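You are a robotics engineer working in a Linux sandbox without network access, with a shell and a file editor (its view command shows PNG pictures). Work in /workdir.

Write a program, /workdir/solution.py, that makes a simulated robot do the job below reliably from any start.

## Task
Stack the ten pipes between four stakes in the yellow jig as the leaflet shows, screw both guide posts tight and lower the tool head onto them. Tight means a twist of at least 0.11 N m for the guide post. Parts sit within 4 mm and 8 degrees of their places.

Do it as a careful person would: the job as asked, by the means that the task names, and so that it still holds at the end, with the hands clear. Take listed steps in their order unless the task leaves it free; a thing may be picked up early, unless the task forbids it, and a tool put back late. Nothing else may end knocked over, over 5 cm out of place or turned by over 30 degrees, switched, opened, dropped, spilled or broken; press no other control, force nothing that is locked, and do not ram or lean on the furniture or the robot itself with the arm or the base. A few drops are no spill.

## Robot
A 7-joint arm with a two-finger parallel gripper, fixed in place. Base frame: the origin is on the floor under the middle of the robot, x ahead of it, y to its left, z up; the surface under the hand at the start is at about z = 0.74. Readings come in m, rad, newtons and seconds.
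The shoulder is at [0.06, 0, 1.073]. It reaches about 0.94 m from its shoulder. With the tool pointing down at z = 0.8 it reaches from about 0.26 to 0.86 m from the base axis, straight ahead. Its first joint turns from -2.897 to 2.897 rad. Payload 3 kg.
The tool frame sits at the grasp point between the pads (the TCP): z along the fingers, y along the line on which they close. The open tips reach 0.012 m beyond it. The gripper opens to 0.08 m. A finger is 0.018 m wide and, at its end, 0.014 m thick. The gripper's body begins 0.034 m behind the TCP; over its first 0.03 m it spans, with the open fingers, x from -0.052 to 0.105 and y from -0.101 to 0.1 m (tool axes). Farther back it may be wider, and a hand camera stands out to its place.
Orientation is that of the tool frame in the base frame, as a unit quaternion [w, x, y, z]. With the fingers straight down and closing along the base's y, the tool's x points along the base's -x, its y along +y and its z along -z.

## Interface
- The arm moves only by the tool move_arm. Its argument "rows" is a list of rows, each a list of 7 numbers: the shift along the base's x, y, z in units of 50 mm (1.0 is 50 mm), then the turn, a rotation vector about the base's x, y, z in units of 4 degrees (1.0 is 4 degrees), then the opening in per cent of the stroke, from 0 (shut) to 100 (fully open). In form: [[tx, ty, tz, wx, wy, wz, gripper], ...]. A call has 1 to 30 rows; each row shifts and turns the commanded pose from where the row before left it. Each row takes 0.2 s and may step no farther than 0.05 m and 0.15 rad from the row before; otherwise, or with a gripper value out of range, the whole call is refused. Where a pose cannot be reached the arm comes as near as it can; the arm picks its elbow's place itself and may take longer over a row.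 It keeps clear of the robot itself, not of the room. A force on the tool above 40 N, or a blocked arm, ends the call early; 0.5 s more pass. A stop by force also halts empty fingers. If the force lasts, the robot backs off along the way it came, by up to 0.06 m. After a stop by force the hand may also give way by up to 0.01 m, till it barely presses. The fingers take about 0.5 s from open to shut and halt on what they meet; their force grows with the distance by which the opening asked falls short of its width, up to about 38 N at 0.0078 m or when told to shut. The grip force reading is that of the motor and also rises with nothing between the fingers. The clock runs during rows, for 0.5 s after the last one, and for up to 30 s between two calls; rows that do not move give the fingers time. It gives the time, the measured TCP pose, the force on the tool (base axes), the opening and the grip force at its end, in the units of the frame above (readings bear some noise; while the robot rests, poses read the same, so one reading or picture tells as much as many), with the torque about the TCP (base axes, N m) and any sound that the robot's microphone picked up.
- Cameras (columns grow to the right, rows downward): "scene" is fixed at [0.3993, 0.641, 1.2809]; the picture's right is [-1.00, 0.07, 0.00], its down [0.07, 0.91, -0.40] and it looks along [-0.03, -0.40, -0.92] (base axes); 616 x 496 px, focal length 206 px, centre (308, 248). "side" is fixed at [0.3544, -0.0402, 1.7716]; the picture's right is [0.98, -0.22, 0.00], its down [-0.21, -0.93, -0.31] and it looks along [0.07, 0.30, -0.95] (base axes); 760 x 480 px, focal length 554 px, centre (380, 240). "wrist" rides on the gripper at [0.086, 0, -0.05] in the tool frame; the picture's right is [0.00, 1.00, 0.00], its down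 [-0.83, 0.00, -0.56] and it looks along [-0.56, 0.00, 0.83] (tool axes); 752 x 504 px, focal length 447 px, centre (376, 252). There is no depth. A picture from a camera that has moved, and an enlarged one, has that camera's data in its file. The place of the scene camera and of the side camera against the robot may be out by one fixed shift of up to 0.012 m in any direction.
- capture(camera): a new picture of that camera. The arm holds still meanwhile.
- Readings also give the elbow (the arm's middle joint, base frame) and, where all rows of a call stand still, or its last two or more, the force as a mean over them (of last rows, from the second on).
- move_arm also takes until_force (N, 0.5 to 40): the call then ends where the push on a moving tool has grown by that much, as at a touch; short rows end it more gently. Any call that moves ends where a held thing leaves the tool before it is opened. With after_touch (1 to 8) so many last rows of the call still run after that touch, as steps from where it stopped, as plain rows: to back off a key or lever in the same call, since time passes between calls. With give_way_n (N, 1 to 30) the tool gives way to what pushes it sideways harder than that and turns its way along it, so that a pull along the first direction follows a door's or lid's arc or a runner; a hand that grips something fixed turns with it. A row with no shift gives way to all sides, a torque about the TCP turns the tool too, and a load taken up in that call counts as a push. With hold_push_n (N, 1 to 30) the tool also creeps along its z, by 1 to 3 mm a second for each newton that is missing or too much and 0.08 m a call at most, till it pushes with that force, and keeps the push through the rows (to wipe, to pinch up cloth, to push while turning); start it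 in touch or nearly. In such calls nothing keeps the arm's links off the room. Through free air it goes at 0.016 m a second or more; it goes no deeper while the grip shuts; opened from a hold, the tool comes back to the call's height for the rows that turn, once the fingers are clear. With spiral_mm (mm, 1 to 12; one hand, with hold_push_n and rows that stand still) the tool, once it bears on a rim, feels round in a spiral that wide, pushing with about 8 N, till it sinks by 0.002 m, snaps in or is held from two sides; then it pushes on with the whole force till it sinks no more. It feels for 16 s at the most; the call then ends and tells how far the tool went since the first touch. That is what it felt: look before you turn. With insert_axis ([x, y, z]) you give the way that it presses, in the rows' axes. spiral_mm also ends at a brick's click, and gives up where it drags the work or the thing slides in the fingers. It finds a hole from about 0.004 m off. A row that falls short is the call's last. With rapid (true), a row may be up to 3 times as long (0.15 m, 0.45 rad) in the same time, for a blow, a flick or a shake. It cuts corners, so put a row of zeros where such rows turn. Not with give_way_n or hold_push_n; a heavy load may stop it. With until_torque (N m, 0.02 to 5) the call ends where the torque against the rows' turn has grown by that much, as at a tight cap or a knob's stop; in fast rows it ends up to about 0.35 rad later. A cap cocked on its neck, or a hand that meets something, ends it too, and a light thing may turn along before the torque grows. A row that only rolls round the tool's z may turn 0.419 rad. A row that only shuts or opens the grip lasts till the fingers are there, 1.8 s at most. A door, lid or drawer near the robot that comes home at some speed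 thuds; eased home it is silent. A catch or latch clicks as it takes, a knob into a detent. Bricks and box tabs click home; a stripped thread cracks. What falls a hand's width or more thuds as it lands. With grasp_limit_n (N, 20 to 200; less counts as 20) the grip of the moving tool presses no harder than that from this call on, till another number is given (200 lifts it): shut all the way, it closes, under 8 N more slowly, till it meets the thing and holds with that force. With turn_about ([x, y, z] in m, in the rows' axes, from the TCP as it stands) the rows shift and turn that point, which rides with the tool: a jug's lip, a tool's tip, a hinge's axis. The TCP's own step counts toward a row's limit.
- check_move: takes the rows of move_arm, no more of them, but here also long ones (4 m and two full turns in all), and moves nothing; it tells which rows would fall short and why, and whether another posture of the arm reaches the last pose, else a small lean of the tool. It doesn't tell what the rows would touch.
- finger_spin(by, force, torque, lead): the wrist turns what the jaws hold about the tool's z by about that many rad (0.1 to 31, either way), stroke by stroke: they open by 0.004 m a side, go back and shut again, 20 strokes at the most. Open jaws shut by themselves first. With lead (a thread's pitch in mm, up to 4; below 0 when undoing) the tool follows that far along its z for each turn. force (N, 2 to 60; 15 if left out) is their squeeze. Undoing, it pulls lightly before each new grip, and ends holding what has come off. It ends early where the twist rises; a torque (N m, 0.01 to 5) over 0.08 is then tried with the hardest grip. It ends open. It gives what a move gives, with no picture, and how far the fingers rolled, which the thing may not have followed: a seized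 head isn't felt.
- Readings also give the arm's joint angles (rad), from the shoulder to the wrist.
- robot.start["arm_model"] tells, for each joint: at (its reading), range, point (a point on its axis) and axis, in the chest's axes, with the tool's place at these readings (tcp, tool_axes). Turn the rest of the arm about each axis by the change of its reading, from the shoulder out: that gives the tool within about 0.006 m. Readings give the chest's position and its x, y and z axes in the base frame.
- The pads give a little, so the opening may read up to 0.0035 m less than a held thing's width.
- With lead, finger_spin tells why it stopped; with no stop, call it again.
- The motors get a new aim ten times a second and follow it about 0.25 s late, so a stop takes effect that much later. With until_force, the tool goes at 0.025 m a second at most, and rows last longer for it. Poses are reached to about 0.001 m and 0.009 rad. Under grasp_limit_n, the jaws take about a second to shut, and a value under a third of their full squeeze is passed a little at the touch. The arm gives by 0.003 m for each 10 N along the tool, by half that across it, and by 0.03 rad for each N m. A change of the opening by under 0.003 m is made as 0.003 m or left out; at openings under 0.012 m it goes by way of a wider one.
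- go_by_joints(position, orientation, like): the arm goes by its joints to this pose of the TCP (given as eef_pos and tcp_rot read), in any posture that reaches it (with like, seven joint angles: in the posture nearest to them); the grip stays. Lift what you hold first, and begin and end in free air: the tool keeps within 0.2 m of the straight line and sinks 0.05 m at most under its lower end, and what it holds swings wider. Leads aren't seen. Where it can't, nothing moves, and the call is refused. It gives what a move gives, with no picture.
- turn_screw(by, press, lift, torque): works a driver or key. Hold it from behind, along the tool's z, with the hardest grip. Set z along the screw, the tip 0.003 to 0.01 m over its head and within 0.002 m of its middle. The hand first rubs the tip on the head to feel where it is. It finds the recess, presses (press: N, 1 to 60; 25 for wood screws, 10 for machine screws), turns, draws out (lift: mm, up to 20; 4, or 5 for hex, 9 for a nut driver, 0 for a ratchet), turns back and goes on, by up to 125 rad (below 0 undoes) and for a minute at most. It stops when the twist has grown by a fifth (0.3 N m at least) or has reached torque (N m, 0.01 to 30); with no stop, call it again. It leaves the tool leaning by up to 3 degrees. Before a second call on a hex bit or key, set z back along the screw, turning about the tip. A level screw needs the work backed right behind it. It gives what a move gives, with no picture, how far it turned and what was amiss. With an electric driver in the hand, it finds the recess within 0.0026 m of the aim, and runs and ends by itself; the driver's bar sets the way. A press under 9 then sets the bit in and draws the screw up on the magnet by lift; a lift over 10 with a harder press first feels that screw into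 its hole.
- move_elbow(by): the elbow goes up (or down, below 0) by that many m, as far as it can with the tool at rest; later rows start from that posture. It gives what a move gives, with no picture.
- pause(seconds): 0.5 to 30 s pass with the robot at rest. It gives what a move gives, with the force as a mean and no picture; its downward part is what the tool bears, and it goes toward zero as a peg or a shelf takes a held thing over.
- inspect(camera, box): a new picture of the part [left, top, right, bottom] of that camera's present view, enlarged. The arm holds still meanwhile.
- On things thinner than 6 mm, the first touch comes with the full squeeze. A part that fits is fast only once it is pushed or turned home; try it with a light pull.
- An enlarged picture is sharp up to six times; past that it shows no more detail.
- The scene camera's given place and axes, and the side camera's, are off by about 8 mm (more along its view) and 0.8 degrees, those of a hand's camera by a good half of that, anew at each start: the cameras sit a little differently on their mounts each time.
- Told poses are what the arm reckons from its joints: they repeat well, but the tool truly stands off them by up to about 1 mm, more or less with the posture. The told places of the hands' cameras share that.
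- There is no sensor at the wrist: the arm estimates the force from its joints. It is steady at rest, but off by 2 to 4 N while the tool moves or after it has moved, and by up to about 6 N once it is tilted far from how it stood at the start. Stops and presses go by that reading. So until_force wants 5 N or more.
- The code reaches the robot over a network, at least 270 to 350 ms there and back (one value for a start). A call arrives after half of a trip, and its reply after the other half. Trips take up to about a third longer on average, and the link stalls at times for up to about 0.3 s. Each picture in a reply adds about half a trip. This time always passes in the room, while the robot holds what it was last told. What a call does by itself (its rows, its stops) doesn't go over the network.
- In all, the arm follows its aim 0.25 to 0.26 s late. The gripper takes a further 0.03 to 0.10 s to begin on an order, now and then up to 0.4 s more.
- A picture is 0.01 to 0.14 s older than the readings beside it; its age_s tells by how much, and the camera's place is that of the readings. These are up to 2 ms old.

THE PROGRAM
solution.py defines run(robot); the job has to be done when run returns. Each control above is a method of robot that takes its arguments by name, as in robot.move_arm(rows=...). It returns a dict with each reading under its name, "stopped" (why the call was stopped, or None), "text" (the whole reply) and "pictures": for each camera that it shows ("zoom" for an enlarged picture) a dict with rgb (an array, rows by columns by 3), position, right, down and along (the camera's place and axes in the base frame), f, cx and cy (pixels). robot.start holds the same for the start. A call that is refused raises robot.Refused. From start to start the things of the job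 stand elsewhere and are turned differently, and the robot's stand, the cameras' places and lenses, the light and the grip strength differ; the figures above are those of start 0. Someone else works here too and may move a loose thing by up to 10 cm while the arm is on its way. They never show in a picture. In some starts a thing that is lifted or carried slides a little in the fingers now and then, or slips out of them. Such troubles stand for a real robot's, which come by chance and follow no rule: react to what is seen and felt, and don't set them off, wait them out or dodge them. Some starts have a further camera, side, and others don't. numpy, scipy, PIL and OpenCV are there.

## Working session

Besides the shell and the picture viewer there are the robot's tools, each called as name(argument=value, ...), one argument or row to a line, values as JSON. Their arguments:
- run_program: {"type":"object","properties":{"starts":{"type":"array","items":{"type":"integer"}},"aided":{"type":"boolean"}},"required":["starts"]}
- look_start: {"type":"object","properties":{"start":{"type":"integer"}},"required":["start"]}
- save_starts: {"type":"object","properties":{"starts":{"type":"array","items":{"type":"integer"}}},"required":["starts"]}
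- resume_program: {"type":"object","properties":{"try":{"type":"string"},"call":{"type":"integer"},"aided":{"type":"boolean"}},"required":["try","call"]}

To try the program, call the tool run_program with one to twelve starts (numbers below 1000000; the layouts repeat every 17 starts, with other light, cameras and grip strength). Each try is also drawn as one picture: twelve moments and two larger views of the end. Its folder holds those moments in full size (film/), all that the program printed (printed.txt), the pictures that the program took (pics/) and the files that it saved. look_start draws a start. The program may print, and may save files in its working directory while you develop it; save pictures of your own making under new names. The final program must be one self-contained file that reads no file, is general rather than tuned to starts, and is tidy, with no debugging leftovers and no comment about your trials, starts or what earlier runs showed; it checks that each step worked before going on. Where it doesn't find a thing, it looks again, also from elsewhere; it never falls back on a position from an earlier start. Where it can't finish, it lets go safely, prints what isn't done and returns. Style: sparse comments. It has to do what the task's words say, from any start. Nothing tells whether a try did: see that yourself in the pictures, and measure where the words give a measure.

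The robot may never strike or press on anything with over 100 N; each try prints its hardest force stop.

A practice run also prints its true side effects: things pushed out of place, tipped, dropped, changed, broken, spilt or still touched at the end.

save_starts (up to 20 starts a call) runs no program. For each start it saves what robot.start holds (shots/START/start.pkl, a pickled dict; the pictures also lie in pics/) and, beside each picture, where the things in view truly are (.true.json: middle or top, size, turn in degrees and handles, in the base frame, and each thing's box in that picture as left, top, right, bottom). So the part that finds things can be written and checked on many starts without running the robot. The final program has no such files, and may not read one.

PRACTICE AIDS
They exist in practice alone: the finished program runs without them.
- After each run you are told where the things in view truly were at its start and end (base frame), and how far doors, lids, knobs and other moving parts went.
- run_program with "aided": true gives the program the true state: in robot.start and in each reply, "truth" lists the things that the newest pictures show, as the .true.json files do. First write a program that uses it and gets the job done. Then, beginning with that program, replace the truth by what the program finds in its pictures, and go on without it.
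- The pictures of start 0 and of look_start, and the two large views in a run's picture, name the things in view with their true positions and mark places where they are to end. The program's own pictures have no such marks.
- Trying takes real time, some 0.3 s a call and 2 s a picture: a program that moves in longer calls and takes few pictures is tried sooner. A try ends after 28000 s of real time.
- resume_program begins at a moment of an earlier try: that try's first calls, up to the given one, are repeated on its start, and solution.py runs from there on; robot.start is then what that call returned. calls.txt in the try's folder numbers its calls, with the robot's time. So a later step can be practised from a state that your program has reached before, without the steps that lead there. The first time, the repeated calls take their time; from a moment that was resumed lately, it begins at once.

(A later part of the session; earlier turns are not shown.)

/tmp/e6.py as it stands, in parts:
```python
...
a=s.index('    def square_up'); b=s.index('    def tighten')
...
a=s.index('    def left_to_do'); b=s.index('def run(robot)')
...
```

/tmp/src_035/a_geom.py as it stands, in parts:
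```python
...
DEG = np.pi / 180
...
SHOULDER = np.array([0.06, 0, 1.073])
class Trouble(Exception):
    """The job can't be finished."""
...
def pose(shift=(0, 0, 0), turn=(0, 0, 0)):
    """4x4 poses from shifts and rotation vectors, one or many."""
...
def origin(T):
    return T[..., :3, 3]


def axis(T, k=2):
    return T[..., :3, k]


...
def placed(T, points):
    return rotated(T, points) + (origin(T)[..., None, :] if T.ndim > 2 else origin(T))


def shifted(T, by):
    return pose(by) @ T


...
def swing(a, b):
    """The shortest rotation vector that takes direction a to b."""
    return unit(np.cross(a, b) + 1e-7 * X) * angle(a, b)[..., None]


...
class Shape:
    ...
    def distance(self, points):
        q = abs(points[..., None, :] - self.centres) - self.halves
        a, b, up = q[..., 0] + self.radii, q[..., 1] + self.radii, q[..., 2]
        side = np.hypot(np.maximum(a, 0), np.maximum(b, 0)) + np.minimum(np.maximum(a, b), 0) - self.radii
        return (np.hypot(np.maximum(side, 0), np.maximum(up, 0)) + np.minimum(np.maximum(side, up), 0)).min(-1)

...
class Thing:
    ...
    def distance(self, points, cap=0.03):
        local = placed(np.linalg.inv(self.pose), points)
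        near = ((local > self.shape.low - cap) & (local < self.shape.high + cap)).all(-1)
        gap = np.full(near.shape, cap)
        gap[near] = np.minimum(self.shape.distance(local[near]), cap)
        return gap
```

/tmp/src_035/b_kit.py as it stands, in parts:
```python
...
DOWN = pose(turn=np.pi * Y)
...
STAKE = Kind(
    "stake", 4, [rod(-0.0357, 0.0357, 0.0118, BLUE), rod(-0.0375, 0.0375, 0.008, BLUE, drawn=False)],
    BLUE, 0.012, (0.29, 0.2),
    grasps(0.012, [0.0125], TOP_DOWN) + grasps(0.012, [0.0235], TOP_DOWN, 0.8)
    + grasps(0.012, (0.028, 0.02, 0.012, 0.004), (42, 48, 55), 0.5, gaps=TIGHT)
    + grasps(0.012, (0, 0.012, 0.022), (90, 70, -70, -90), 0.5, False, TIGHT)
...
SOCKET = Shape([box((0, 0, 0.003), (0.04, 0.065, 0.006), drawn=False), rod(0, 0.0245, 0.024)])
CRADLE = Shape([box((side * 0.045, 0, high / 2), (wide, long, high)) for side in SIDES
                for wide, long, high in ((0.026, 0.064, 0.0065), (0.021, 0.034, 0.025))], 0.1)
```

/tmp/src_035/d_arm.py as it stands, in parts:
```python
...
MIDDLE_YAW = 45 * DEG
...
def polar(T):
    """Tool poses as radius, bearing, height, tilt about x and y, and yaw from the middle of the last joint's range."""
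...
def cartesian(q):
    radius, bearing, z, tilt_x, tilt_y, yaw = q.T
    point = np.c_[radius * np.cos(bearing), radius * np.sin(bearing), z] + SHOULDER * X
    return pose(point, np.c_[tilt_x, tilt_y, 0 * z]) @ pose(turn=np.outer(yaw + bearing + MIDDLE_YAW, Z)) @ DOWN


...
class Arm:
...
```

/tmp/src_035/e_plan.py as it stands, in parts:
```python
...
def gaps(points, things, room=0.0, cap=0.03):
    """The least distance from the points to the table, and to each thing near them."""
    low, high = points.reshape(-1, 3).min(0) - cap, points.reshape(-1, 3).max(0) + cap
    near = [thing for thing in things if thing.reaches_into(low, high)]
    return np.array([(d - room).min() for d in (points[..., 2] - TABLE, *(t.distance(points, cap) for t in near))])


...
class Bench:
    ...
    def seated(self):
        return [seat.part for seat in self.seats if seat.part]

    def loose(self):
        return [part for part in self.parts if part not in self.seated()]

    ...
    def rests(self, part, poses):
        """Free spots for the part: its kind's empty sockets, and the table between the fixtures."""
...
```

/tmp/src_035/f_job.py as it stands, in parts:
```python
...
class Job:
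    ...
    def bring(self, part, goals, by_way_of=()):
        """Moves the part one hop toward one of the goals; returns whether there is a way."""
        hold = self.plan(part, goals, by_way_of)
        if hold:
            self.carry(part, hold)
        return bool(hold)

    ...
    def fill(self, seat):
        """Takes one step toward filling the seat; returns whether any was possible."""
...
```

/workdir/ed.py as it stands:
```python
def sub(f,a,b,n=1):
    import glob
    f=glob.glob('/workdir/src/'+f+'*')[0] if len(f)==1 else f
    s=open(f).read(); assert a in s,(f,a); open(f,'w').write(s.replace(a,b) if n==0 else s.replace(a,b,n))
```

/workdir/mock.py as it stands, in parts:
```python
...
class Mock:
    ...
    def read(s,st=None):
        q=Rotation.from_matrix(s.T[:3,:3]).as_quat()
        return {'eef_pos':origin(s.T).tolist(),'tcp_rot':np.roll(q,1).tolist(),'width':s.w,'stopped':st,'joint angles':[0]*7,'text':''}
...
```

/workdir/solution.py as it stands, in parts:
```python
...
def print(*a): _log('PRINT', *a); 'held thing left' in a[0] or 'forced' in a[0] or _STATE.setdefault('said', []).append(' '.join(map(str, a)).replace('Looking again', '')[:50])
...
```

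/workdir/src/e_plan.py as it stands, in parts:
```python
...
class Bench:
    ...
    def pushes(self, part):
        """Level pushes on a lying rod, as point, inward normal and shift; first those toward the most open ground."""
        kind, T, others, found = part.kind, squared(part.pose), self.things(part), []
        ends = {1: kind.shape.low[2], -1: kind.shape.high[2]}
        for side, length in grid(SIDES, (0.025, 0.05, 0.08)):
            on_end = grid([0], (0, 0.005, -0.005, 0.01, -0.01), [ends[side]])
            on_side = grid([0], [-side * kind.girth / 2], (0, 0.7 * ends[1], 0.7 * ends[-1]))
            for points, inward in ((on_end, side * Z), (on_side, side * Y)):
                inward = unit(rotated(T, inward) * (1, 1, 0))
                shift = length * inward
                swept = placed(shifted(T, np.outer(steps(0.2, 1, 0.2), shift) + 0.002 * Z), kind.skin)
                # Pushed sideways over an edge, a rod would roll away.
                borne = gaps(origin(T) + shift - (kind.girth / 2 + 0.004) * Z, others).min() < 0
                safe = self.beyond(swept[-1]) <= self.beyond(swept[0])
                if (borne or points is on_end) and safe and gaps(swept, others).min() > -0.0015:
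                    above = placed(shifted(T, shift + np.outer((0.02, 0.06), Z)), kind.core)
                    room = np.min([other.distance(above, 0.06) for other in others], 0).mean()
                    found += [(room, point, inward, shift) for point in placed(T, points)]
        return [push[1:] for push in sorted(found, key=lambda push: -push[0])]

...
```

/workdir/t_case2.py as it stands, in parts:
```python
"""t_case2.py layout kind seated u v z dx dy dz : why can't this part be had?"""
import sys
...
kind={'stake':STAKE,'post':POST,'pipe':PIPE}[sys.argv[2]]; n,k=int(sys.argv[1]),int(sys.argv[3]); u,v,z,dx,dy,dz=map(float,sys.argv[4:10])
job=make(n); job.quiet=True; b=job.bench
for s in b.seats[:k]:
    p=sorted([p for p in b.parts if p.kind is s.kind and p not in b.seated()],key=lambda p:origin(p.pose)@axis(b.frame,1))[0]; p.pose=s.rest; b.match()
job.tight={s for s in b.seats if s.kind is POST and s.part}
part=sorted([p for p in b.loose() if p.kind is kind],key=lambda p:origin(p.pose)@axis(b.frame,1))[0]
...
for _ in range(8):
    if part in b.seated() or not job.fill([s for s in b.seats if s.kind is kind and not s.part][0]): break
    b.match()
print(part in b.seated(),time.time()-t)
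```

```bash
cd /workdir && sed -n 50,62p runs/036_start10016/log.txt | cut -c1-250; grep -n "go_by\|elbow\|efus" runs/036_start10016/calls.txt | cut -c1-400 | head -12; echo; grep -n "PLAN\|grip " runs/036_start10019/log.txt | sed -n 14,60p | cut -c1-200
```

```text
 254.4    grip 0.0742 35.6 [1.38, 0.77, -0.18, 1.92, -0.89, 0.04, 1.27]
 264.0    inhand stake pic 21 0.00 n 1 w 0.0742 moved [0. 0. 0.] turn 0.0 err [-0.9 -0.7 -1.8]
 268.4    move_arm {'until_force': 7.5} z 0.7556 F [1.5, 0.5, 6.6] Tz 0.05 w 0.0742  
 268.4    feel short 3.3
 281.3    go_by_joints {'position': [0.1733, 0.6079, 1.1482], 'orientation': [0.004, 0.989, -0.148, 0.016], 'like': [1.386531197273449, 0.0, 0.0, 2.1, 0.0, 1.1, -1.457973809428312]} z 1.1482 F [0.5, -0.9, 0.0] Tz -0.06 w 0.0801  
 292.2    align stake 2 pic 24 0.57 moved [ 0.2  0.3 -0.7] turn 0.1 err [-0.7 -1.1 -1.3]
 292.2    align stake 2 pic 24 0.54 moved [ 0.3  0.4 -0.5] turn 0.3 err [-0.8 -1.  -1.4]
 292.2    align stake 3 pic 24 0.68 moved [ 1.1 -0.2 -2.1] turn 0.0 err [-0.6 -1.1 -2. ]
 292.2 PLAN stake 1 0 t 1.4 [-499. -183.   16.] tilt 42 yaw 136 span 0.491 -> [90. 38. 77.] tilt 48 yaw 58 span 0.549 g [-10.   0.  28.]
 311.6    align stake 1 pic 25 0.68 moved [-0.4 -0.3  0. ] turn 0.1 err [-1.  -1.4  0. ]
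 317.3    move_arm {'until_force': 7.5} z 0.7558 F [-1.0, -2.3, 1.4] Tz 0.18 w 0.0241  
 317.3    feel short 0.4
 318.6    grip 0.0109 35.6 [1.55, 0.7, 0.07, 1.98, -1.75, 0.55, -0.72]
86:86 281.3 s go_by_joints
104:104 330.4 s move_elbow
108:108 342.0 s move_elbow
113:113 352.8 s go_by_joints
155:155 458.3 s go_by_joints
228:228 709.1 s go_by_joints
315:315 960.6 s go_by_joints
389:389 1172.2 s go_by_joints

71: 289.8 PLAN stake 1 15049 t 9.9 [-172.  140.   13.] tilt 0 yaw -40 span 0.653 -> [-500. -177.   13.] tilt 0 yaw 129 span 0.550 g [-7.  0. 22.]
72: 289.8 PLAN pipe 19 0 t 7.9 [-254.  128.   36.] tilt 7 yaw 71 span 0.682 -> [-499. -103.   21.] tilt 7 yaw 134 span 0.581 g [ -4.5   0.  -12. ]
76: 337.8    grip 0.0333 29.9 [0.86, 1.13, 0.4, 1.1, -0.36, 1.1, -1.1]
86: 374.6 PLAN stake 1 0 t 1.1 none
87: 374.6 PLAN stake 1 52 t 10.2 [-172.  140.   13.] tilt 0 yaw 140 span 0.653 -> [ 467. -155.   13.] tilt 0 yaw 139 span 0.562 g [ 7.  0. 22.]
91: 408.5    grip 0.0112 30.8 [0.88, 1.02, 0.14, 1.34, -0.17, 0.8, -2.36]
100: 448.9 PLAN stake 1 0 t 1.5 none
101: 448.9 PLAN stake 1 52 t 2.9 [ 473. -155.   16.] tilt 35 yaw -41 span 0.668 -> [-403.  -39.   70.] tilt 55 yaw -55 span 0.535 g [-10.   0.  28.]
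105: 468.6    grip 0.0 22.8 [-0.07, 1.07, -0.17, 1.2, 0.49, 1.43, 0.4]
111: 491.5 PLAN stake 1 0 t 1.4 none
112: 491.5 PLAN stake 1 52 t 28.7 [470. -97.  13.] tilt 0 yaw -32 span 0.602 -> [ 467. -155.   13.] tilt 0 yaw -41 span 0.562 g [-7.  0. 22.]
116: 539.5    grip 0.0109 30.2 [0.23, 0.89, -0.28, 1.62, 0.35, 0.68, 0.34]
125: 570.0 PLAN stake 1 0 t 1.6 none
128: 570.0 PLAN stake 1 52 t 11.5 [ 472. -155.   16.] tilt 35 yaw -41 span 0.669 -> [-400.  -39.   70.] tilt 55 yaw -35 span 0.510 g [-10.   0.  28.]
132: 604.8    grip 0.0112 30.1 [0.17, 1.16, -0.56, 1.17, 0.82, 1.56, 0.27]
144: 666.5 PLAN stake 1 0 t 1.5 none
147: 666.5 PLAN stake 1 52 t 11.5 [ 474. -155.   16.] tilt 35 yaw -41 span 0.669 -> [-400.  -39.   70.] tilt 55 yaw -35 span 0.510 g [-10.   0.  28.]
151: 701.9    grip 0.0112 30.6 [-0.06, 1.08, -0.18, 1.19, 0.49, 1.44, 0.39]
169: 807.7 PLAN stake 1 0 t 1.5 none
172: 807.7 PLAN stake 1 52 t 12.6 [ 474. -155.   16.] tilt 35 yaw -42 span 0.668 -> [-400.  -39.   70.] tilt 55 yaw -35 span 0.510 g [-10.   0.  28.]
176: 843.6    grip 0.0112 30.3 [-0.06, 1.07, -0.18, 1.2, 0.5, 1.44, 0.4]
181: 870.9 PLAN stake 1 0 t 0.0 [-400.  -29.   57.] tilt 0 yaw 40 span 0.583 -> [-83.  45.  62.] tilt 0 yaw 39 span 0.538 g [ 0.   0.  12.5]
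185: 885.3    grip 0.0116 30.3 [0.44, 1.44, 1.31, 1.64, -1.45, 1.31, -0.06]
192: 905.0 PLAN stake 1 0 t 0.1 [-399.   25.   55.] tilt 0 yaw 13 span 0.627 -> [ 83. -45.  62.] tilt 0 yaw 41 span 0.454 g [ 0.   0.  12.5]
196: 917.4    grip 0.0116 29.4 [0.54, 1.45, 1.28, 1.4, -1.4, 1.31, 0.34]
198: 926.9    grip 0.0 21.1 [0.23, 1.27, 1.45, 1.61, -1.28, 1.44, 0.28]
211: 951.2 PLAN stake 1 0 t 4.1 none
212: 951.2 PLAN stake 1 52 t 20.3 [-308.   27.   22.] tilt 8 yaw 161 span 0.566 -> [ 445. -160.   15.] tilt 26 yaw 48 span 0.502 g [-10.5   0.    0. ]
216:1003.5    grip 0.0741 30.0 [1.04, 0.8, 0.18, 1.8, -0.26, 0.43, -2.64]
225:1046.2 PLAN stake 1 0 t 1.5 none
226:1046.2 PLAN stake 1 52 t 12.8 [ 474. -156.   16.] tilt 35 yaw -40 span 0.670 -> [-403.  -39.   70.] tilt 55 yaw -55 span 0.535 g [-10.   0.  28.]
230:1076.2    grip 0.0112 29.9 [-0.04, 1.08, -0.22, 1.19, 0.51, 1.46, 0.37]
249:1126.8 PLAN stake 1 0 t 0.1 [-399.  -29.   55.] tilt 0 yaw 55 span 0.582 -> [ 83. -45.  62.] tilt 0 yaw 41 span 0.454 g [ 0.   0.  12.5]
253:1140.9    grip 0.0116 29.6 [1.63, 0.76, -0.25, 1.72, 0.27, 0.69, -1.12]
260:1166.9 PLAN stake 1 0 t 0.1 [-400.   81.   55.] tilt 0 yaw 45 span 0.674 -> [-83. -45.  62.] tilt 0 yaw 38 span 0.450 g [ 0.   0.  12.5]
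264:1181.2    grip 0.0116 30.3 [1.5, 1.06, -0.28, 1.16, 0.29, 0.96, -0.91]
266:1188.4    grip 0.0 22.7 [1.52, 0.8, -0.33, 1.33, 0.27, 1.06, -0.91]
276:1208.2 PLAN stake 1 0 t 1.2 none
277:1208.2 PLAN stake 1 54 t 3.3 none
278:1208.2 PLAN stake 1 13054 t 36.1 [-348.  148.   16.] tilt 7 yaw 64 span 0.706 -> [ 445. -160.   15.] tilt 26 yaw 48 span 0.502 g [-10.5   0.    0. ]
279:1208.2 PLAN pipe 14 0 t 7.0 [-259.   63.   34.] tilt 7 yaw 69 span 0.624 -> [ 449. -156.   21.] tilt 7 yaw 138 span 0.532 g [-4.5  0.  -4. ]
283:1266.8    grip 0.0333 29.7 [1.34, 0.89, -0.24, 1.51, 0.3, 0.89, -1.38]
294:1309.9 PLAN stake 1 0 t 1.2 none
295:1309.9 PLAN stake 1 52 t 33.9 [-348.  148.   16.] tilt 7 yaw 64 span 0.706 -> [-497.   85.   16.] tilt 15 yaw 54 span 0.710 g [-10.5   0.    0. ]
299:1364.1    grip 0.0741 30.2 [0.92, 1.35, 0.59, 0.83, -0.54, 1.03, -0.99]
304:1392.9 PLAN stake 1 0 t 1.3 none
305:1392.9 PLAN stake 1 52 t 2.6 [-504.   58.   16.] tilt 35 yaw 142 span 0.658 -> [-403.  -39.   70.] tilt 55 yaw -55 span 0.535 g [-10.   0.  28.]
```

```bash
cd /workdir && sed -n 98,114p runs/036_start10016/calls.txt && cat > exp3.py <<'EOF'

def run(robot):
    arm = Arm(robot); arm.opening = 0
    print(robot.start['joint angles'], robot.start['eef_pos'], robot.start['elbow'])
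    _, bearing, _, _, _, yaw = polar(arm.pose)
    plain = [float(a) for a in [bearing, 0, 0, 2.1, 0, 1.1, -yaw - MIDDLE_YAW]]
    print(np.round(polar(arm.pose), 2))
    up = cartesian(np.array([[polar(arm.pose)[0], bearing, 1.12, 0, 0, yaw]]))[0]
    quat = np.roll(Rotation.from_matrix(up[:3, :3]).as_quat(), 1).tolist()
    for pos, rot, like in ((origin(arm.pose) + .15 * Z, list(arm.reading['tcp_rot']), plain), (origin(up), quat, plain), (origin(up), quat, None)):
        try:
            r = robot.go_by_joints(position=pos.tolist(), orientation=rot, **({'like': like} if like else {}))
            print('ok', r['joint angles'], r['width']); break
        except robot.Refused as e:
            print('refused', e)
EOF
cat src/a_geom.py src/b_kit.py src/c_vision.py src/d_arm.py exp3.py > solution.py; head -20 src/a_geom.py; cat build.py
```

```text
98 313.4 s move_arm
99 317.3 s move_arm
100 318.6 s move_arm
101 319.9 s move_arm
102 325.1 s move_arm
103 328.8 s move_arm
104 330.4 s move_elbow
105 331.9 s move_arm
106 337.2 s move_arm
107 340.3 s move_arm
108 342.0 s move_elbow
109 343.5 s move_arm
110 345.9 s move_arm
111 347.2 s move_arm
112 348.3 s move_arm
113 352.8 s go_by_joints
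114 354.2 s move_arm
"""Builds the pipe stack in the yellow jig: stakes, pipes 4-3-2-1, guide posts, tool head."""
import re
from collections import Counter, namedtuple
from contextlib import suppress
from functools import lru_cache
from itertools import product

import cv2
import numpy as np
from scipy.sparse.csgraph import dijkstra
from scipy.spatial.transform import Rotation

X, Y, Z = np.eye(3)
DEG = np.pi / 180
TABLE = 0.74
SHOULDER = np.array([0.06, 0, 1.073])


class Trouble(Exception):
    """The job can't be finished."""
import sys,dev
open('/workdir/solution.py','w').write(dev.source()+''.join(open(f'/workdir/{t}.py').read() for t in sys.argv[1:]))
```

resume_program(
  try="036_start10016",
  call=103,
)

```text
start 10016: the program ran to its end; ended at 330 s after 3 calls; force stops 0; side effects: stake is still touched; picture: runs/037_start10016/film.png
truly, at the start (base frame, m): short pipe middle [0.274, 0.485, 0.771], turned 45.0 degrees; short pipe middle [0.645, 0.114, 0.771], turned 45.0 degrees; short pipe middle [0.318, 0.532, 0.771], turned 45.0 degrees; short pipe middle [0.687, 0.163, 0.771], turned 45.0 degrees; short pipe middle [0.36, 0.581, 0.771], turned 45.0 degrees; short pipe middle [0.732, 0.208, 0.771], turned 45.0 degrees; short pipe middle [0.407, 0.624, 0.771], turned 45.0 degrees; short pipe middle [0.775, 0.255, 0.771], turned 45.0 degrees; short pipe middle [0.45, 0.671, 0.771], turned 45.0 degrees; short pipe middle [0.827, 0.294, 0.771], turned 45.0 degrees; blue stake middle [0.207, 0.617, 0.783], turned -45.0 degrees; blue stake middle [0.246, 0.656, 0.783], turned -45.0 degrees; blue stake middle [0.285, 0.695, 0.783], turned -45.0 degrees; blue stake middle [0.324, 0.734, 0.783], turned -45.0 degrees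; red tool head middle [0.447, 0.276, 0.783], turned -40.0 degrees; guide post middle [0.799, 0.078, 0.854], turned -45.0 degrees
truly, at the end (base frame, m): short pipe middle [0.274, 0.485, 0.771], turned 45.0 degrees; short pipe middle [0.645, 0.114, 0.771], turned 45.0 degrees; short pipe middle [0.656, 0.466, 0.757], turned -135.0 degrees; short pipe middle [0.687, 0.163, 0.771], turned 45.0 degrees; short pipe middle [0.36, 0.581, 0.771], turned 45.0 degrees; short pipe middle [0.732, 0.208, 0.771], turned 45.0 degrees; short pipe middle [0.407, 0.624, 0.771], turned 45.0 degrees; short pipe middle [0.775, 0.255, 0.771], turned 45.0 degrees; short pipe middle [0.45, 0.671, 0.771], turned 45.0 degrees; short pipe middle [0.827, 0.294, 0.771], turned 45.0 degrees; blue stake middle [0.568, 0.448, 0.911], turned 24.0 degrees; blue stake middle [0.246, 0.656, 0.783], turned -45.0 degrees; blue stake middle [0.285, 0.695, 0.783], turned -45.0 degrees; blue stake middle [0.324, 0.734, 0.783], turned -45.0 degrees; red tool head middle [0.447, 0.276, 0.783], turned -40.0 degrees; guide post middle [0.799, 0.078, 0.854], turned -45.0 degrees
[0.03, 0.876, 0.691, 1.4, -2.848, -0.569, 1.372] [0.56, 0.4403, 0.9409] [0.3421, 0.0609, 1.2261]
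[ 0.67  0.72  0.94  0.79 -0.1   0.44]
refused it found no way there; nothing moved
refused it found no way there; nothing moved
refused it found no way there; nothing moved
```

```bash
cd /workdir && cat > /tmp/e1.py <<'EOF'
from ed import sub
sub('d', '''    """Tool poses as radius, bearing, height, tilt about x and y, and yaw from the middle of the last joint's range."""
    x, y, z = np.moveaxis(origin(T) - SHOULDER * X, -1, 0)
    bearing, tilt = np.arctan2(y, x), swing(-Z, axis(T))
    back = -axis(pose(turn=-tilt) @ T, 0)
    yaw = (np.arctan2(back[..., 1], back[..., 0]) - bearing - MIDDLE_YAW + np.pi) % (2 * np.pi) - np.pi
''', '''    """Tool poses as radius, bearing, height, tilt aside and outward, and yaw from the middle of its range."""
    x, y, z = np.moveaxis(origin(T) - SHOULDER * X, -1, 0)
    bearing = np.arctan2(y, x)
    ahead = pose(turn=-np.multiply.outer(bearing, Z)) @ T
    tilt = swing(-Z, axis(ahead))
    back = -axis(pose(turn=-tilt) @ ahead, 0)
    yaw = (np.arctan2(back[..., 1], back[..., 0]) - MIDDLE_YAW + np.pi) % (2 * np.pi) - np.pi
''')
sub('d', '''    radius, bearing, z, tilt_x, tilt_y, yaw = q.T
    point = np.c_[radius * np.cos(bearing), radius * np.sin(bearing), z] + SHOULDER * X
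    return pose(point, np.c_[tilt_x, tilt_y, 0 * z]) @ pose(turn=np.outer(yaw + bearing + MIDDLE_YAW, Z)) @ DOWN
''', '''    radius, bearing, z, aside, outward, yaw = q.T
    ahead = pose(np.c_[radius, 0 * z, z], np.c_[aside, outward, 0 * z]) @ pose(turn=np.outer(yaw + MIDDLE_YAW, Z))
    return pose(SHOULDER * X, np.outer(bearing, Z)) @ ahead @ DOWN
''')
sub('d', '''    corners[1:3, 2] = height
''', '''    corners[1:3, 2] = height
    # Between two steep tilts the hand comes upright, lest the wrist turn over.
    if np.hypot(corners[:, 3], corners[:, 4]).min() > 20 * DEG:
        corners = np.insert(corners, 2, corners[1:3].mean(0) * (1, 1, 1, 0, 0, 1), axis=0)
''')
sub('d', '''        length, turn = np.linalg.norm(d[:3] * (1, max(a[0], b[0]), 1)), np.linalg.norm([d[3], d[4], d[1] + d[5]])
''', '''        length = np.linalg.norm(d[:3] * (1, max(a[0], b[0]), 1))
        turn = np.linalg.norm([d[3], d[4], d[1] + d[5]]) + abs(d[1]) * max(np.hypot(*a[3:5]), np.hypot(*b[3:5]))
''')
sub('d', '''        legs.append(shifted(poses, -1.1 * excess * out))
    return legs
''', '''        legs.append(shifted(poses, -1.1 * excess * out))
    return legs[0], np.concatenate(legs[1:-1]), legs[-1]
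''')
sub('f', '''    def push(self, start, end, force):
''', '''    def clear_around(self, part):
        """Takes one of the loose parts that lie near this one farther away."""
        def near(kind, T):
            return part.distance(placed(T, kind.skin), 0.1).min() < 0.07

        return any(self.bring(other, [spot for spot in self.bench.rests(other, other.kind.lying[:1])
                                      if not near(other.kind, spot.pose)])
                   for other in self.bench.loose() if other is not part and near(other.kind, other.pose))

    def push(self, start, end, force):
''')
sub('f', '''        """Searches anew for the parts of which none could be brought to the seat."""
        bench = self.bench
        self.searches[seat] += 1
        if self.searches[seat] > 2:
            raise Trouble(f"no {seat.kind.name} can be brought to its place")
        parts = [part for part in bench.loose() if part.kind is seat.kind]
''', '''        """Frees, or else searches anew for, the parts of which none could be brought to the seat."""
        bench = self.bench
        parts = [part for part in bench.loose() if part.kind is seat.kind]
        if any(self.clear_around(part) for part in parts):
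            return
        self.searches[seat] += 1
        if self.searches[seat] > 2:
            raise Trouble(f"no {seat.kind.name} can be brought to its place")
''')
EOF
cat ed.py; cp -r src /tmp/src_036; PYTHONPATH=/workdir python /tmp/e1.py && sed -n 20,110p src/a_geom.py; cat mock.py
```

```text
def sub(f,a,b,n=1):
    import glob
    f=glob.glob('/workdir/src/'+f+'*')[0] if len(f)==1 else f
    s=open(f).read(); assert a in s,(f,a); open(f,'w').write(s.replace(a,b) if n==0 else s.replace(a,b,n))
    """The job can't be finished."""


class Upset(Exception):
    """A step went wrong; the bench has to be looked over before going on."""


# ---------------------------------------------------------------- geometry

def unit(v):
    return v / np.maximum(np.linalg.norm(v, axis=-1, keepdims=True), 1e-9)


def dot(a, b):
    return np.einsum("...i,...i", a, b)


def angle(a, b):
    return np.arccos(np.clip(dot(unit(a), unit(b)), -1, 1))


def pose(shift=(0, 0, 0), turn=(0, 0, 0)):
    """4x4 poses from shifts and rotation vectors, one or many."""
    shift, turn = np.broadcast_arrays(np.asarray(shift, float), np.asarray(turn, float))
    T = np.zeros(shift.shape[:-1] + (4, 4))
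    T[..., :3, :3] = Rotation.from_rotvec(turn.reshape(-1, 3).copy()).as_matrix().reshape(shift.shape + (3,))
    T[..., :3, 3], T[..., 3, 3] = shift, 1
    return T


def origin(T):
    return T[..., :3, 3]


def axis(T, k=2):
    return T[..., :3, k]


def rotated(T, v):
    return v @ np.swapaxes(T[..., :3, :3], -1, -2)


def placed(T, points):
    return rotated(T, points) + (origin(T)[..., None, :] if T.ndim > 2 else origin(T))


def shifted(T, by):
    return pose(by) @ T


def turned(T, by, about=None):
    about = origin(T) if about is None else about
    return pose(about, by) @ pose(-about) @ T


def swing(a, b):
    """The shortest rotation vector that takes direction a to b."""
    return unit(np.cross(a, b) + 1e-7 * X) * angle(a, b)[..., None]


def turn_between(A, B):
    return Rotation.from_matrix(B[:3, :3] @ A[:3, :3].T).as_rotvec()


def steps(low, high, step):
    return np.linspace(low, high, int(np.ceil((high - low) / step - 1e-6)) + 1)


def grid(*ranges):
    return np.stack(np.meshgrid(*ranges, indexing="ij"), -1).reshape(-1, len(ranges))


# ---------------------------------------------------------------- shapes

PLAIN, YELLOW, BLUE, STEEL, BLACK, RED, WHITE = range(7)
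Solid = namedtuple("Solid", "centre half radius tint bore drawn")


def box(centre, size, tint=PLAIN, drawn=True):
    return Solid(np.array(centre, float), np.array(size) / 2, 0, tint, 0, drawn)


def rod(low, high, width, tint=PLAIN, at=(0, 0), bore=0, drawn=True):
    half = np.array([width, width, high - low]) / 2
    return Solid(np.array([*at, (low + high) / 2]), half, width / 2, tint, bore / 2, drawn)


def edge_samples(solid, spacing):
    """Rows of point, tangent, the two faces' normals, outline radius and tint."""
    def along(half):
        count = max(2, round(2 * half / spacing))
from dev import *
import warnings
exec(source())
class Refused(Exception): pass
class Mock:
    Refused=Refused
    def __init__(s):
        s.T=pose((.293,.4576,1.1))@DOWN; s.w=.08; s.start=s.read(); s.n=0; s.job=None; s.trace=[]
    def read(s,st=None):
        q=Rotation.from_matrix(s.T[:3,:3]).as_quat()
        return {'eef_pos':origin(s.T).tolist(),'tcp_rot':np.roll(q,1).tolist(),'width':s.w,'stopped':st,'joint angles':[0]*7,'text':''}
    def check_move(s,rows):
        assert len(rows)<=30; return {'text':'every row is in reach'}
    def move_arm(s,rows,**k):
        assert 1<=len(rows)<=30,len(rows)
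        for r in rows:
            r=np.array(r); assert np.linalg.norm(r[:3])<=1 and np.linalg.norm(r[3:6])*4*DEG<=.15,r
            s.T=shifted(turned(s.T,r[3:6]*4*DEG),r[:3]*.05); s.w=r[6]*.0008 or s.held; s.n+=1; s.trace.append(s.T)
        return s.read()
    def finger_spin(s,**k): return s.read('the twist at the wrist rose to the torque asked for')
def desc(T):
    q=polar(T); return 'tilt %2.0f yaw %4.0f span %.3f'%(np.hypot(q[3],q[4])/DEG,q[5]/DEG+45,np.linalg.norm(wrist_of(T)[0]))
class MJob(Job):
    quiet=False
    def confirm(s,part,sigma): pass
    def sight_stack(s): pass
    def sight_along(s,seat,pipe): s.travel(seat.hand_above(-0.1*Z+0.03*X)); pipe.pose=seat.rest; s.sighted.add(pipe)
    def survey(s,*a):
        if getattr(s,'nudged',None): s.bench.parts.append(s.nudged); s.nudged=None
        s.bench.match()
    def nudge(s,part): s.cur=part; return super().nudge(part)
    def push(s,start,end,force):
        s.arm.robot.held=0; super().push(start,end,force); p=s.nudged=s.cur; d=origin(end)-origin(start); p.pose=shifted(p.pose,d*(1-.004/np.linalg.norm(d))); s.hops.append(('__',0))
        Fi=np.linalg.inv(s.bench.frame)
        if not s.quiet: print('nudge',(placed(Fi,origin(start))*1000).round(),desc(start),(rotated(Fi,d)*1000).round(),'t%.1f'%(time.time()-s.t0))
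    def aim_at(s,spot,goal): return goal@np.linalg.inv(s.in_hand)
    def lower(s,spot,goal):
        s.travel(shifted(goal @ np.linalg.inv(s.in_hand), (spot.depth + 0.018) * Z)); s.arm.move(s.aim_at(spot,goal)); return True
    def carry(s,part,hold):
        s.arm.robot.held=hold.grasp.width; Fi=np.linalg.inv(s.bench.frame); n=s.arm.robot.n; t=time.time()-s.t0
        super().carry(part,hold); s.t0=time.time()
        s.hops.append((part.kind.name,hold.spot in s.bench.seats))
        if not s.quiet: print(part.kind.name[:5],(placed(Fi,origin(hold.start))*1000).round(),desc(hold.start@hold.grasp.pose),'->',(placed(Fi,origin(hold.goal))*1000).round(),desc(hold.goal@hold.grasp.pose),'g',(origin(hold.grasp.pose)*1000).round(),'rows',s.arm.robot.n-n,'zmax %.2f'%max(T[2,3] for T in s.arm.robot.trace[n+8:]),'t%.1f'%t)
LEAF=[(10,201,-1.4),(-25,197,-2),(115,196,1.1),(11,250,-11.4),(27,205,.4),(30,190,-3.8),(38,216,-9),(42,223,9.7),(-55,271,-1.5),(58,237,-4.3),(138,278,5),(-37,193,7.4),(-13,264,5),(8,247,-9.1),(29,217,5.2),(58,222,-8.4),(-43,244,5)]
def make(n):
    import json
    T=[t for c in('scene','side','wrist') for f in glob.glob(f'/workdir/shots/{n}/pics/*{c}.true.json') for t in (lambda d:d['things'] if isinstance(d,dict) else d)(json.load(open(f)))]
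    J=np.array([t for t in T if t['name']=='guide post'][0]['centre'])-.4*U+.045*V; J[2]=.75
    r=Mock(); job=MJob(r); b=job.bench=Bench(Thing(JIG,pose(J,-45*DEG*Z))); job.t0=time.time(); job.hops=[]
    for u in(-.2624,.2624):
        for k in range(-2,3): b.parts.append(Thing(PIPE.shape,b.frame@pose((u,k*.064,.0315),np.pi/2*Y),PIPE))
    for v in(-.0825,-.0275,.0275,.0825): b.parts.append(Thing(STAKE.shape,pose(b.point(-.4,v,.0435)),STAKE))
    for v in(-.045,.045): b.parts.append(Thing(POST.shape,pose(b.point(.4,v,.1425)),POST))
    h=[t for t in T if 'head' in t['name']][0]
    b.parts.append(Thing(HEAD.shape,pose([*h['centre'][:2],.805],(h['yaw']+90)*DEG*Z),HEAD))
    u,v,yaw=LEAF[int(n)]; b.note_leaflet(b.frame@pose((u/1e3,v/1e3,0),yaw*DEG*Z)@LEAN)
    b.note_holders(); job.set_up=lambda:0; return job
if __name__=='__main__':
    for n in sys.argv[1:]:
        job=make(n); print('layout',n,origin(job.bench.frame)); job.quiet=len(sys.argv)>3
        try: job.work()
        except Trouble as e: print('TROUBLE',e)
        print(len(job.hops),job.arm.robot.n*.2)
```

```bash
cd /workdir && python - <<'EOF'
s=open('t_case2.py').read()
s=s.replace("""    if part in b.seated() or not job.fill([s for s in b.seats if s.kind is kind and not s.part][0]): break
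""","""    if part in b.seated() or not (job.fill([s for s in b.seats if s.kind is kind and not s.part][0]) or job.clear_around(part)): break
""")
open('t_case2.py','w').write(s)
EOF
(timeout 500 python t_case2.py 2 stake 3 16 -96 6 -.92 .4 0 2>&1 | tail -8) & timeout 500 python mock.py 0 1 2 3 4 5 6 7 8 9 10 11 12 13 14 15 16 | grep -v layout | tr '\n' ';'; wait
```

```text
17 283.8;17 284.40000000000003;17 283.40000000000003;17 284.6;17 283.40000000000003;17 283.40000000000003;17 283.40000000000003;17 282.6;17 282.0;17 285.0;17 281.6;17 282.40000000000003;18 297.6;17 282.6;17 284.6;17 282.40000000000003;17 282.40000000000003;    -3.4 0.075 [-10.   0.   0.] tilt  7 yaw  154 span 0.378 BEVEL -3.4 [  9. -54.  12.] cost inf
    -3.7 0.075 [-10.   4.   0.] tilt  7 yaw  155 span 0.381 BEVEL -3.7 [  9. -54.  12.] cost inf
    -3.9 0.075 [-10.   7.   0.] tilt  7 yaw  155 span 0.384 BEVEL -4.0 [  9. -54.  12.] cost inf
tool  [ -24. -161.   65.] tilt 10 yaw  -14 span 0.318 -> [-10. 125.  65.] tilt 10 yaw   -4 span 0.600 g [0. 0. 6.] rows 64 zmax 1.10 t21.1
nudge [ 42. -86.  27.] tilt 40 yaw   68 span 0.377 [-32. -73.   0.] t14.2
stake [ -14. -166.    6.] tilt  0 yaw   57 span 0.301 -> [ 445. -155.    6.] tilt  0 yaw  -41 span 0.487 g [-7.  0. 12.] rows 90 zmax 0.94 t27.1
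stake [ 445. -155.    6.] tilt 48 yaw  -40 span 0.646 -> [-83. -45.  49.] tilt 42 yaw  -52 span 0.357 g [-10.   0.  28.] rows 92 zmax 0.96 t1.6
True 48.935972690582275
```

```bash
cd /workdir && python build.py tail drops && awk 'length>120' src/*.py | wc -l
```

```text
0
```

run_program(
  starts=[10016,10019],
  aided=true,
)

```text
start 10016: the program ran to its end; ended at 856 s after 299 calls; force stops 0; side effects: none; picture: runs/038_start10016/film.png
truly, at the start (base frame, m): short pipe middle [0.274, 0.485, 0.771], turned 45.0 degrees; short pipe middle [0.645, 0.114, 0.771], turned 45.0 degrees; short pipe middle [0.318, 0.532, 0.771], turned 45.0 degrees; short pipe middle [0.687, 0.163, 0.771], turned 45.0 degrees; short pipe middle [0.36, 0.581, 0.771], turned 45.0 degrees; short pipe middle [0.732, 0.208, 0.771], turned 45.0 degrees; short pipe middle [0.407, 0.624, 0.771], turned 45.0 degrees; short pipe middle [0.775, 0.255, 0.771], turned 45.0 degrees; short pipe middle [0.45, 0.671, 0.771], turned 45.0 degrees; short pipe middle [0.827, 0.294, 0.771], turned 45.0 degrees; blue stake middle [0.207, 0.617, 0.783], turned -45.0 degrees; blue stake middle [0.246, 0.656, 0.783], turned -45.0 degrees; blue stake middle [0.285, 0.695, 0.783], turned -45.0 degrees; blue stake middle [0.324, 0.734, 0.783], turned -45.0 degrees; red tool head middle [0.447, 0.276, 0.783], turned -40.0 degrees; guide post middle [0.799, 0.078, 0.854], turned -45.0 degrees
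truly, at the end (base frame, m): short pipe middle [0.588, 0.35, 0.79], turned -45.0 degrees; short pipe middle [0.561, 0.378, 0.79], turned -45.0 degrees; short pipe middle [0.506, 0.432, 0.791], turned -45.0 degrees; short pipe middle [0.534, 0.406, 0.79], turned -45.0 degrees; short pipe middle [0.547, 0.391, 0.818], turned -45.0 degrees; short pipe middle [0.575, 0.365, 0.818], turned -45.0 degrees; short pipe middle [0.561, 0.377, 0.845], turned -45.0 degrees; short pipe middle [0.52, 0.419, 0.818], turned -45.0 degrees; short pipe middle [0.547, 0.391, 0.873], turned -45.0 degrees; short pipe middle [0.534, 0.405, 0.845], turned -45.0 degrees; blue stake middle [0.639, 0.365, 0.789], turned -57.0 degrees; blue stake middle [0.337, 0.679, 0.746], turned -15.0 degrees; blue stake middle [0.522, 0.483, 0.789], turned -45.0 degrees; blue stake middle [0.575, 0.302, 0.789], turned -75.0 degrees; red tool head middle [0.447, 0.276, 0.783], turned -40.0 degrees; guide post middle [0.799, 0.078, 0.854], turned -45.0 degrees
['DROP stake 0.18', 'DROP stake 0.44', 'Stopping: no stake can be brought to its place.', 'Not done: place stake (1), place tool head (1), pl', '10 pipe 2.2 4 stake 272.2 1 head 220.1 1 post 279.8'] [1.4 0.6 0.7]

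start 10019: the program ran to its end; ended at 884 s after 313 calls; force stops 0; side effects: none; picture: runs/038_start10019/film.png
truly, at the start (base frame, m): short pipe middle [0.204, 0.485, 0.771], turned 45.0 degrees; short pipe middle [0.574, 0.114, 0.771], turned 45.0 degrees; short pipe middle [0.247, 0.532, 0.771], turned 45.0 degrees; short pipe middle [0.616, 0.163, 0.771], turned 45.0 degrees; short pipe middle [0.289, 0.581, 0.771], turned 45.0 degrees; short pipe middle [0.662, 0.208, 0.771], turned 45.0 degrees; short pipe middle [0.337, 0.624, 0.771], turned 45.0 degrees; short pipe middle [0.705, 0.255, 0.771], turned 45.0 degrees; short pipe middle [0.379, 0.671, 0.771], turned 45.0 degrees; short pipe middle [0.757, 0.294, 0.771], turned 45.0 degrees; blue stake middle [0.136, 0.617, 0.783], turned -45.0 degrees; blue stake middle [0.175, 0.656, 0.783], turned -45.0 degrees; blue stake middle [0.214, 0.695, 0.783], turned -45.0 degrees; blue stake middle [0.253, 0.734, 0.783], turned -45.0 degrees; red tool head middle [0.395, 0.3, 0.783], turned -48.0 degrees; guide post middle [0.728, 0.078, 0.854], turned -45.0 degrees
truly, at the end (base frame, m): short pipe middle [0.204, 0.485, 0.771], turned 45.0 degrees; short pipe middle [0.574, 0.114, 0.771], turned 45.0 degrees; short pipe middle [0.247, 0.532, 0.771], turned 45.0 degrees; short pipe middle [0.616, 0.163, 0.771], turned 45.0 degrees; short pipe middle [0.289, 0.581, 0.771], turned 45.0 degrees; short pipe middle [0.662, 0.208, 0.771], turned 45.0 degrees; short pipe middle [0.337, 0.624, 0.771], turned 45.0 degrees; short pipe middle [0.705, 0.255, 0.771], turned 45.0 degrees; short pipe middle [0.042, 0.67, 0.757], turned 135.0 degrees; short pipe middle [0.757, 0.294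, 0.771], turned 45.0 degrees; blue stake middle [0.568, 0.365, 0.789], turned 107.0 degrees; blue stake middle [0.451, 0.483, 0.789], turned 20.0 degrees; blue stake middle [0.504, 0.302, 0.789], turned -125.0 degrees; blue stake middle [0.387, 0.419, 0.789], turned -77.0 degrees; red tool head middle [0.395, 0.3, 0.783], turned -48.0 degrees; guide post middle [0.728, 0.078, 0.854], turned -45.0 degrees
['DROP stake 0.77', 'DROP stake 0.75', 'LOST stake at [ 445. -158.   34.]', 'DROP stake 0.29', ': the arm fell short.', 'DROP stake 0.20', 'Stopping: stakes in.', 'Not done: place pipe (10), place tool head (1), pl', '10 pipe 460.5 4 stake 0.9 1 head 199.9 1 post 279.8'] [2.7 1.9 2.5]
```

```bash
cd /workdir && grep -n "search stake\|LEAF\|PLAN stake\|DROP\|FRAME\|PUSH" runs/038_start10016/log.txt | cut -c1-200 | head -24; grep -n -B6 -A3 "fell short" runs/038_start10019/log.txt | cut -c1-260
```

```text
5:  62.4 LEAF [ 12. 249.   0.]
7:  62.4 search stake 4 of 4 views 10 pic 10 t 2.5 [0.51, 0.58, 0.62, 0.62]
10:  62.4 PLAN stake 1 0 t 0.1 [-400.  -82.   55.] tilt 0 yaw 13 span 0.550 -> [83. 45. 62.] tilt 0 yaw 43 span 0.599 g [ 0.   0.  12.5]
15:  98.3 DROP stake 0.18 [-381.  -66.  171.] tilt 0 yaw 15 span 0.553
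27: 122.7 search stake 1 of 1 views 3 pic 14 t 0.8 [0.55] [-400.  -82.   42.] [0.0, -0.0, 1.0]
29: 122.7 PLAN stake 1 0 t 0.1 [-400.  -82.   54.] tilt 0 yaw 13 span 0.550 -> [83. 45. 62.] tilt 0 yaw 43 span 0.599 g [ 0.   0.  12.5]
39: 160.7 PLAN stake 1 0 t 0.1 [-400.  -27.   54.] tilt 0 yaw 16 span 0.597 -> [-83.  45.  62.] tilt 0 yaw 44 span 0.583 g [ 0.   0.  12.5]
44: 179.4 DROP stake 0.44 [-246.   29.  171.] tilt 0 yaw 29 span 0.588
55: 203.1 search stake 1 of 1 views 3 pic 21 t 0.8 [0.62] [-353.   53.    6.] [-0.5, 0.87, 0.0]
57: 203.1 PLAN stake 1 0 t 1.1 none
58: 203.1 PLAN stake 1 52 t 3.4 none
59: 203.1 PLAN stake 1 15052 t 4.3 none
60: 203.1 PLAN stake 1 0 t 0.1 [-400.   28.   54.] tilt 0 yaw 18 span 0.646 -> [-83.  45.  62.] tilt 0 yaw 44 span 0.583 g [ 0.   0.  12.5]
70: 250.6 PLAN stake 1 0 t 1.2 none
71: 250.6 PLAN stake 1 53 t 3.2 none
72: 250.6 PLAN stake 1 14053 t 8.9 none
73: 250.6 PLAN stake 1 0 t 0.1 [-400.   83.   54.] tilt 6 yaw 35 span 0.679 -> [ 83. -45.  62.] tilt 6 yaw 45 span 0.498 g [ 0.   0.  12.5]
83: 300.1 PLAN stake 1 0 t 1.4 none
84: 300.1 PLAN stake 1 54 t 3.6 none
85: 300.1 PLAN stake 1 13054 t 9.3 none
97: 348.9 PLAN stake 1 0 t 1.0 none
98: 348.9 PLAN stake 1 55 t 3.5 none
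99: 348.9 PLAN stake 1 12055 t 4.5 none
111: 394.0 PLAN stake 1 0 t 1.0 none
159- 713.4    inhand stake pic 52 0.58 n 1 w 0.0109 moved [-0.3 -0.9 -1.4] turn 0.7 err [-0.2  0.3 -0. ]
160- 719.6    move_arm {'until_force': 7.5} z 0.8132 F [-0.7, 1.6, 2.8] Tz -0.42 w 0.0109 stopped in row 16: TOUCH 
161- 719.6    feel short 9.6
162- 724.5    move_arm {} z 0.8318 F [0.6, 1.3, 2.8] Tz -0.36 w 0.0238  ["out of reach, approached as far as the arm can: row 1 (row 1: the arm would meet the robot's body; short by 0.009 m and 0.0 rad)"]
163- 725.6    move_arm {} z 0.8317 F [0.8, 1.2, 2.8] Tz -0.34 w 0.0238  ["out of reach, approached as far as the arm can: row 1 (row 1: the arm would meet the robot's body; short by 0.012 m and 0.0 rad)"]
164- 727.4    go_by_joints {'position': [0.1443, 0.6399, 0.9817], 'orientation': [0.453, -0.199, 0.862, 0.107], 'like': [1.4398112766152562, 0.0, 0.0, 2.1, 0.0, 1.1, 0.9860441027978046]} z 0.9816 F [-0.3, 0.1, 2.7] Tz -0.34 w 0.0238  
165: 727.4 PRINT Looking again: the arm fell short.
166- 732.0    move_arm {'until_force': 15} z 1.0099 F [-1.1, 1.4, 2.8] Tz -0.53 w 0.032  
167- 739.4    go_by_joints {'position': [0.0139, 0.6037, 1.1485], 'orientation': [-0.018, -0.09, 0.996, -0.002], 'like': [1.6470108468878155, 0.0, 0.0, 2.1, 0.0, 1.1, 1.4667774387098498]} z 1.1485 F [1.7, 0.6, 1.8] Tz -0.12 w 0.032  
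168- 750.4    align pipe 3 pic 55 0.56 moved [ 0.4 -0.5 -0.2] turn 0.1 err [ 1.3  2.3 -1.4]
```

```bash
cd /workdir && python - <<'EOF'
s=open('t_case2.py').read()
s=s.replace("for s in b.seats[:k]:\n","for s in b.seats[:k]:\n    if kind is STAKE and s is b.seats[3]: continue\n")
open('t_case2.py','w').write(s)
EOF
timeout 500 python t_case2.py 3 stake 14 -353 53 6 -.5 .87 0 2>&1 | tail -12; grep -n "search stake" runs/038_start10016/log.txt | tail -2 | cut -c1-160; cat show.py | head -30
```

```text
source [0. 0. 0.]
ok 59 0.012 [-10.   0.  20.] tilt 35 yaw  187 span 0.560 6.7
    0.7 0.012 [-10.   0.  20.] tilt 35 yaw  187 span 0.560 CRADLE 0.7 [-9. 23.  6.] cost 5.4
    0.0 0.012 [ 7.  0. 12.] tilt  0 yaw    7 span 0.644 CRADLE 0.0 [  0. -35. -12.] cost inf
    0.0 0.012 [-7.  0. 12.] tilt  0 yaw  187 span 0.644 CRADLE 0.0 [-10.  30. -12.] cost inf
    0.0 0.012 [7. 0. 0.] tilt  0 yaw    7 span 0.655 CRADLE 0.0 [ 10. -35. -12.] cost inf
    0.0 0.012 [7. 0. 0.] tilt  0 yaw  187 span 0.655 CRADLE 0.0 [-10.  35. -12.] cost inf
    0.0 0.012 [-7.  0.  0.] tilt  0 yaw  187 span 0.655 CRADLE 0.0 [-10.  35. -12.] cost inf
stake [-353.   53.    6.] tilt 35 yaw  187 span 0.560 -> [-83. -45.  49.] tilt 55 yaw  -62 span 0.463 g [-10.   0.  20.] rows 179 zmax 1.10 t3.3
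True 2.257445812225342
227: 806.8 search stake 1 of 1 views 3 pic 60 t 0.7 [0.69] [-352.   54.    6.] [0.5, -0.87, -0.0]
232: 835.1 search stake 1 of 1 views 3 pic 63 t 0.8 [0.7] [-352.   54.    6.] [0.5, -0.87, -0.0]
"""show.py run pic[,pic..] [cols] : wrist pictures with the fitted outlines"""
import dev,sys,pickle,glob,cv2,numpy as np
exec(dev.source('abc'))
K={k.name:k.shape for k in KINDS}; K['jig']=JIG
def view_of(p):
    c=Camera(); c.mount,c.light=p['mount'],p['light']
    return View({**p['pic'],'rgb':cv2.imdecode(p['pic']['rgb'],1)},c,380)
if __name__=='__main__':
    ims=[]
    for a in sys.argv[2:]:
        run,pics=a.split(':'); P=pickle.load(open(glob.glob('/workdir/runs/*'+run)[-1]+'/pics.pkl','rb'))
        for i in map(int,pics.split(',')):
            p=P[i]; im=dev.draw(view_of(p),[Thing(K[n],new) for n,old,new in p.get('fits',[])],k=1)
            cv2.putText(im,f'{run}:{i}',(5,20),0,.6,(0,255,255),2); ims.append(im)
    dev.sheet(ims,int(sys.argv[1]))
```

```bash
cd /workdir && cat > /tmp/e2.py <<'EOF'
from ed import sub
sub('e', '''        ends = {1: kind.shape.low[2], -1: kind.shape.high[2]}
''', '''        ends = {1: kind.shape.low[2], -1: kind.shape.high[2]}
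        # At worst it may be pushed against a rack, which turns it.
        no_go = [thing for thing in others if thing.shape not in (SOCKET, CRADLE)]
''')
sub('e', '''                if (borne or points is on_end) and safe and gaps(swept, others).min() > -0.0015:
                    above = placed(shifted(T, shift + np.outer((0.02, 0.06), Z)), kind.core)
                    room = np.min([other.distance(above, 0.06) for other in others], 0).mean()
''', '''                if (borne or points is on_end) and safe and gaps(swept, no_go).min() > -0.0015:
                    above = placed(shifted(T, shift + np.outer((0.02, 0.06), Z)), kind.core)
                    room = np.min([other.distance(above, 0.06) for other in others], 0).mean()
                    room -= gaps(swept, others).min() < -0.0015
''')
EOF
PYTHONPATH=/workdir python /tmp/e2.py; grep -n "class Shape" -A32 src/a_geom.py | head -60; timeout 500 python t_case2.py 3 stake 14 -352 54 6 .5 -.87 0 2>&1 | tail -5
```

```text
133:class Shape:
134-    """A rigid thing made of boxes and of rods along its z."""
135-
136-    def __init__(self, solids, spacing=0.005):
137-        self.solids = solids
138-        self.centres = np.array([s.centre for s in solids])
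139-        self.halves = np.array([s.half for s in solids])
140-        self.radii = np.array([s.radius for s in solids])
141-        self.low, self.high = (self.centres - self.halves).min(0), (self.centres + self.halves).max(0)
142-        rows = np.array([r for s in solids if s.drawn for r in edge_samples(s, spacing)]).reshape(-1, 14)
143-        lifted = rows[:, :3] + rows[:, 12:13] * Y + 2e-4 * (rows[:, 6:9] + rows[:, 9:12])
144-        self.edges = rows[self.distance(lifted) > -1e-4]
145-
146-    def distance(self, points):
147-        q = abs(points[..., None, :] - self.centres) - self.halves
148-        a, b, up = q[..., 0] + self.radii, q[..., 1] + self.radii, q[..., 2]
149-        side = np.hypot(np.maximum(a, 0), np.maximum(b, 0)) + np.minimum(np.maximum(a, b), 0) - self.radii
150-        return (np.hypot(np.maximum(side, 0), np.maximum(up, 0)) + np.minimum(np.maximum(side, up), 0)).min(-1)
151-
152-    def surface(self, spacing):
153-        """Points spread over the faces."""
154-        points = []
155-        for s in self.solids:
156-            block = grid(*(steps(-h, h, spacing) for h in s.half))
157-            block = block[(abs(block) > s.half - 1e-6).any(1)]
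158-            if s.radius:
159-                block[:, :2] *= s.radius / np.maximum(np.hypot(block[:, 0], block[:, 1]), s.radius)[:, None]
160-            points.append(block + s.centre)
161-        points = np.concatenate(points)
162-        return points[self.distance(points) > -1e-3]
163-
164-    def outline(self, T, eye, pick=slice(None)):
165-        """The edges at pose(s) T as an eye sees them: points, outward normals, weights, which are rims, tints."""
nudge [-377.   98.   20.] tilt  0 yaw    7 span 0.704 [ 12. -22.   0.] t15.3
nudge [-338.   68.   15.] tilt  0 yaw   98 span 0.663 [-22. -12.   0.] t29.4
stake [-360.   25.    6.] tilt  0 yaw    6 span 0.621 -> [-500. -155.    6.] tilt  0 yaw  -44 span 0.552 g [ 7.  0. 12.] rows 72 zmax 0.92 t41.1
stake [-500. -155.    6.] tilt 42 yaw  135 span 0.493 -> [-83. -45.  49.] tilt 48 yaw  -69 span 0.470 g [-10.   0.  28.] rows 163 zmax 0.95 t2.2
True 42.57489347457886
```

```bash
cd /workdir && python build.py tail && tail -32 runs/038_start10016/calls.txt | tr '\n' ';'
```

```text
268 739.5 s check_move;269 746.0 s move_arm;270 746.4 s capture;271 747.9 s move_arm;272 751.7 s move_arm;273 753.0 s move_arm;274 754.4 s move_arm;275 760.9 s move_arm;276 761.3 s capture;277 762.6 s move_arm;278 765.4 s move_arm;279 766.7 s move_arm;280 768.9 s move_arm;281 770.4 s move_arm;282 772.1 s move_arm;283 772.5 s capture;284 791.6 s move_arm;285 795.5 s move_arm;286 795.9 s capture;287 801.1 s move_arm;288 801.5 s capture;289 806.8 s move_arm;290 807.3 s capture;291 824.0 s move_arm;292 824.5 s capture;293 829.5 s move_arm;294 830.0 s capture;295 835.1 s move_arm;296 835.6 s capture;297 854.1 s move_arm;298 854.5 s capture;299 855.2 s capture;
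```

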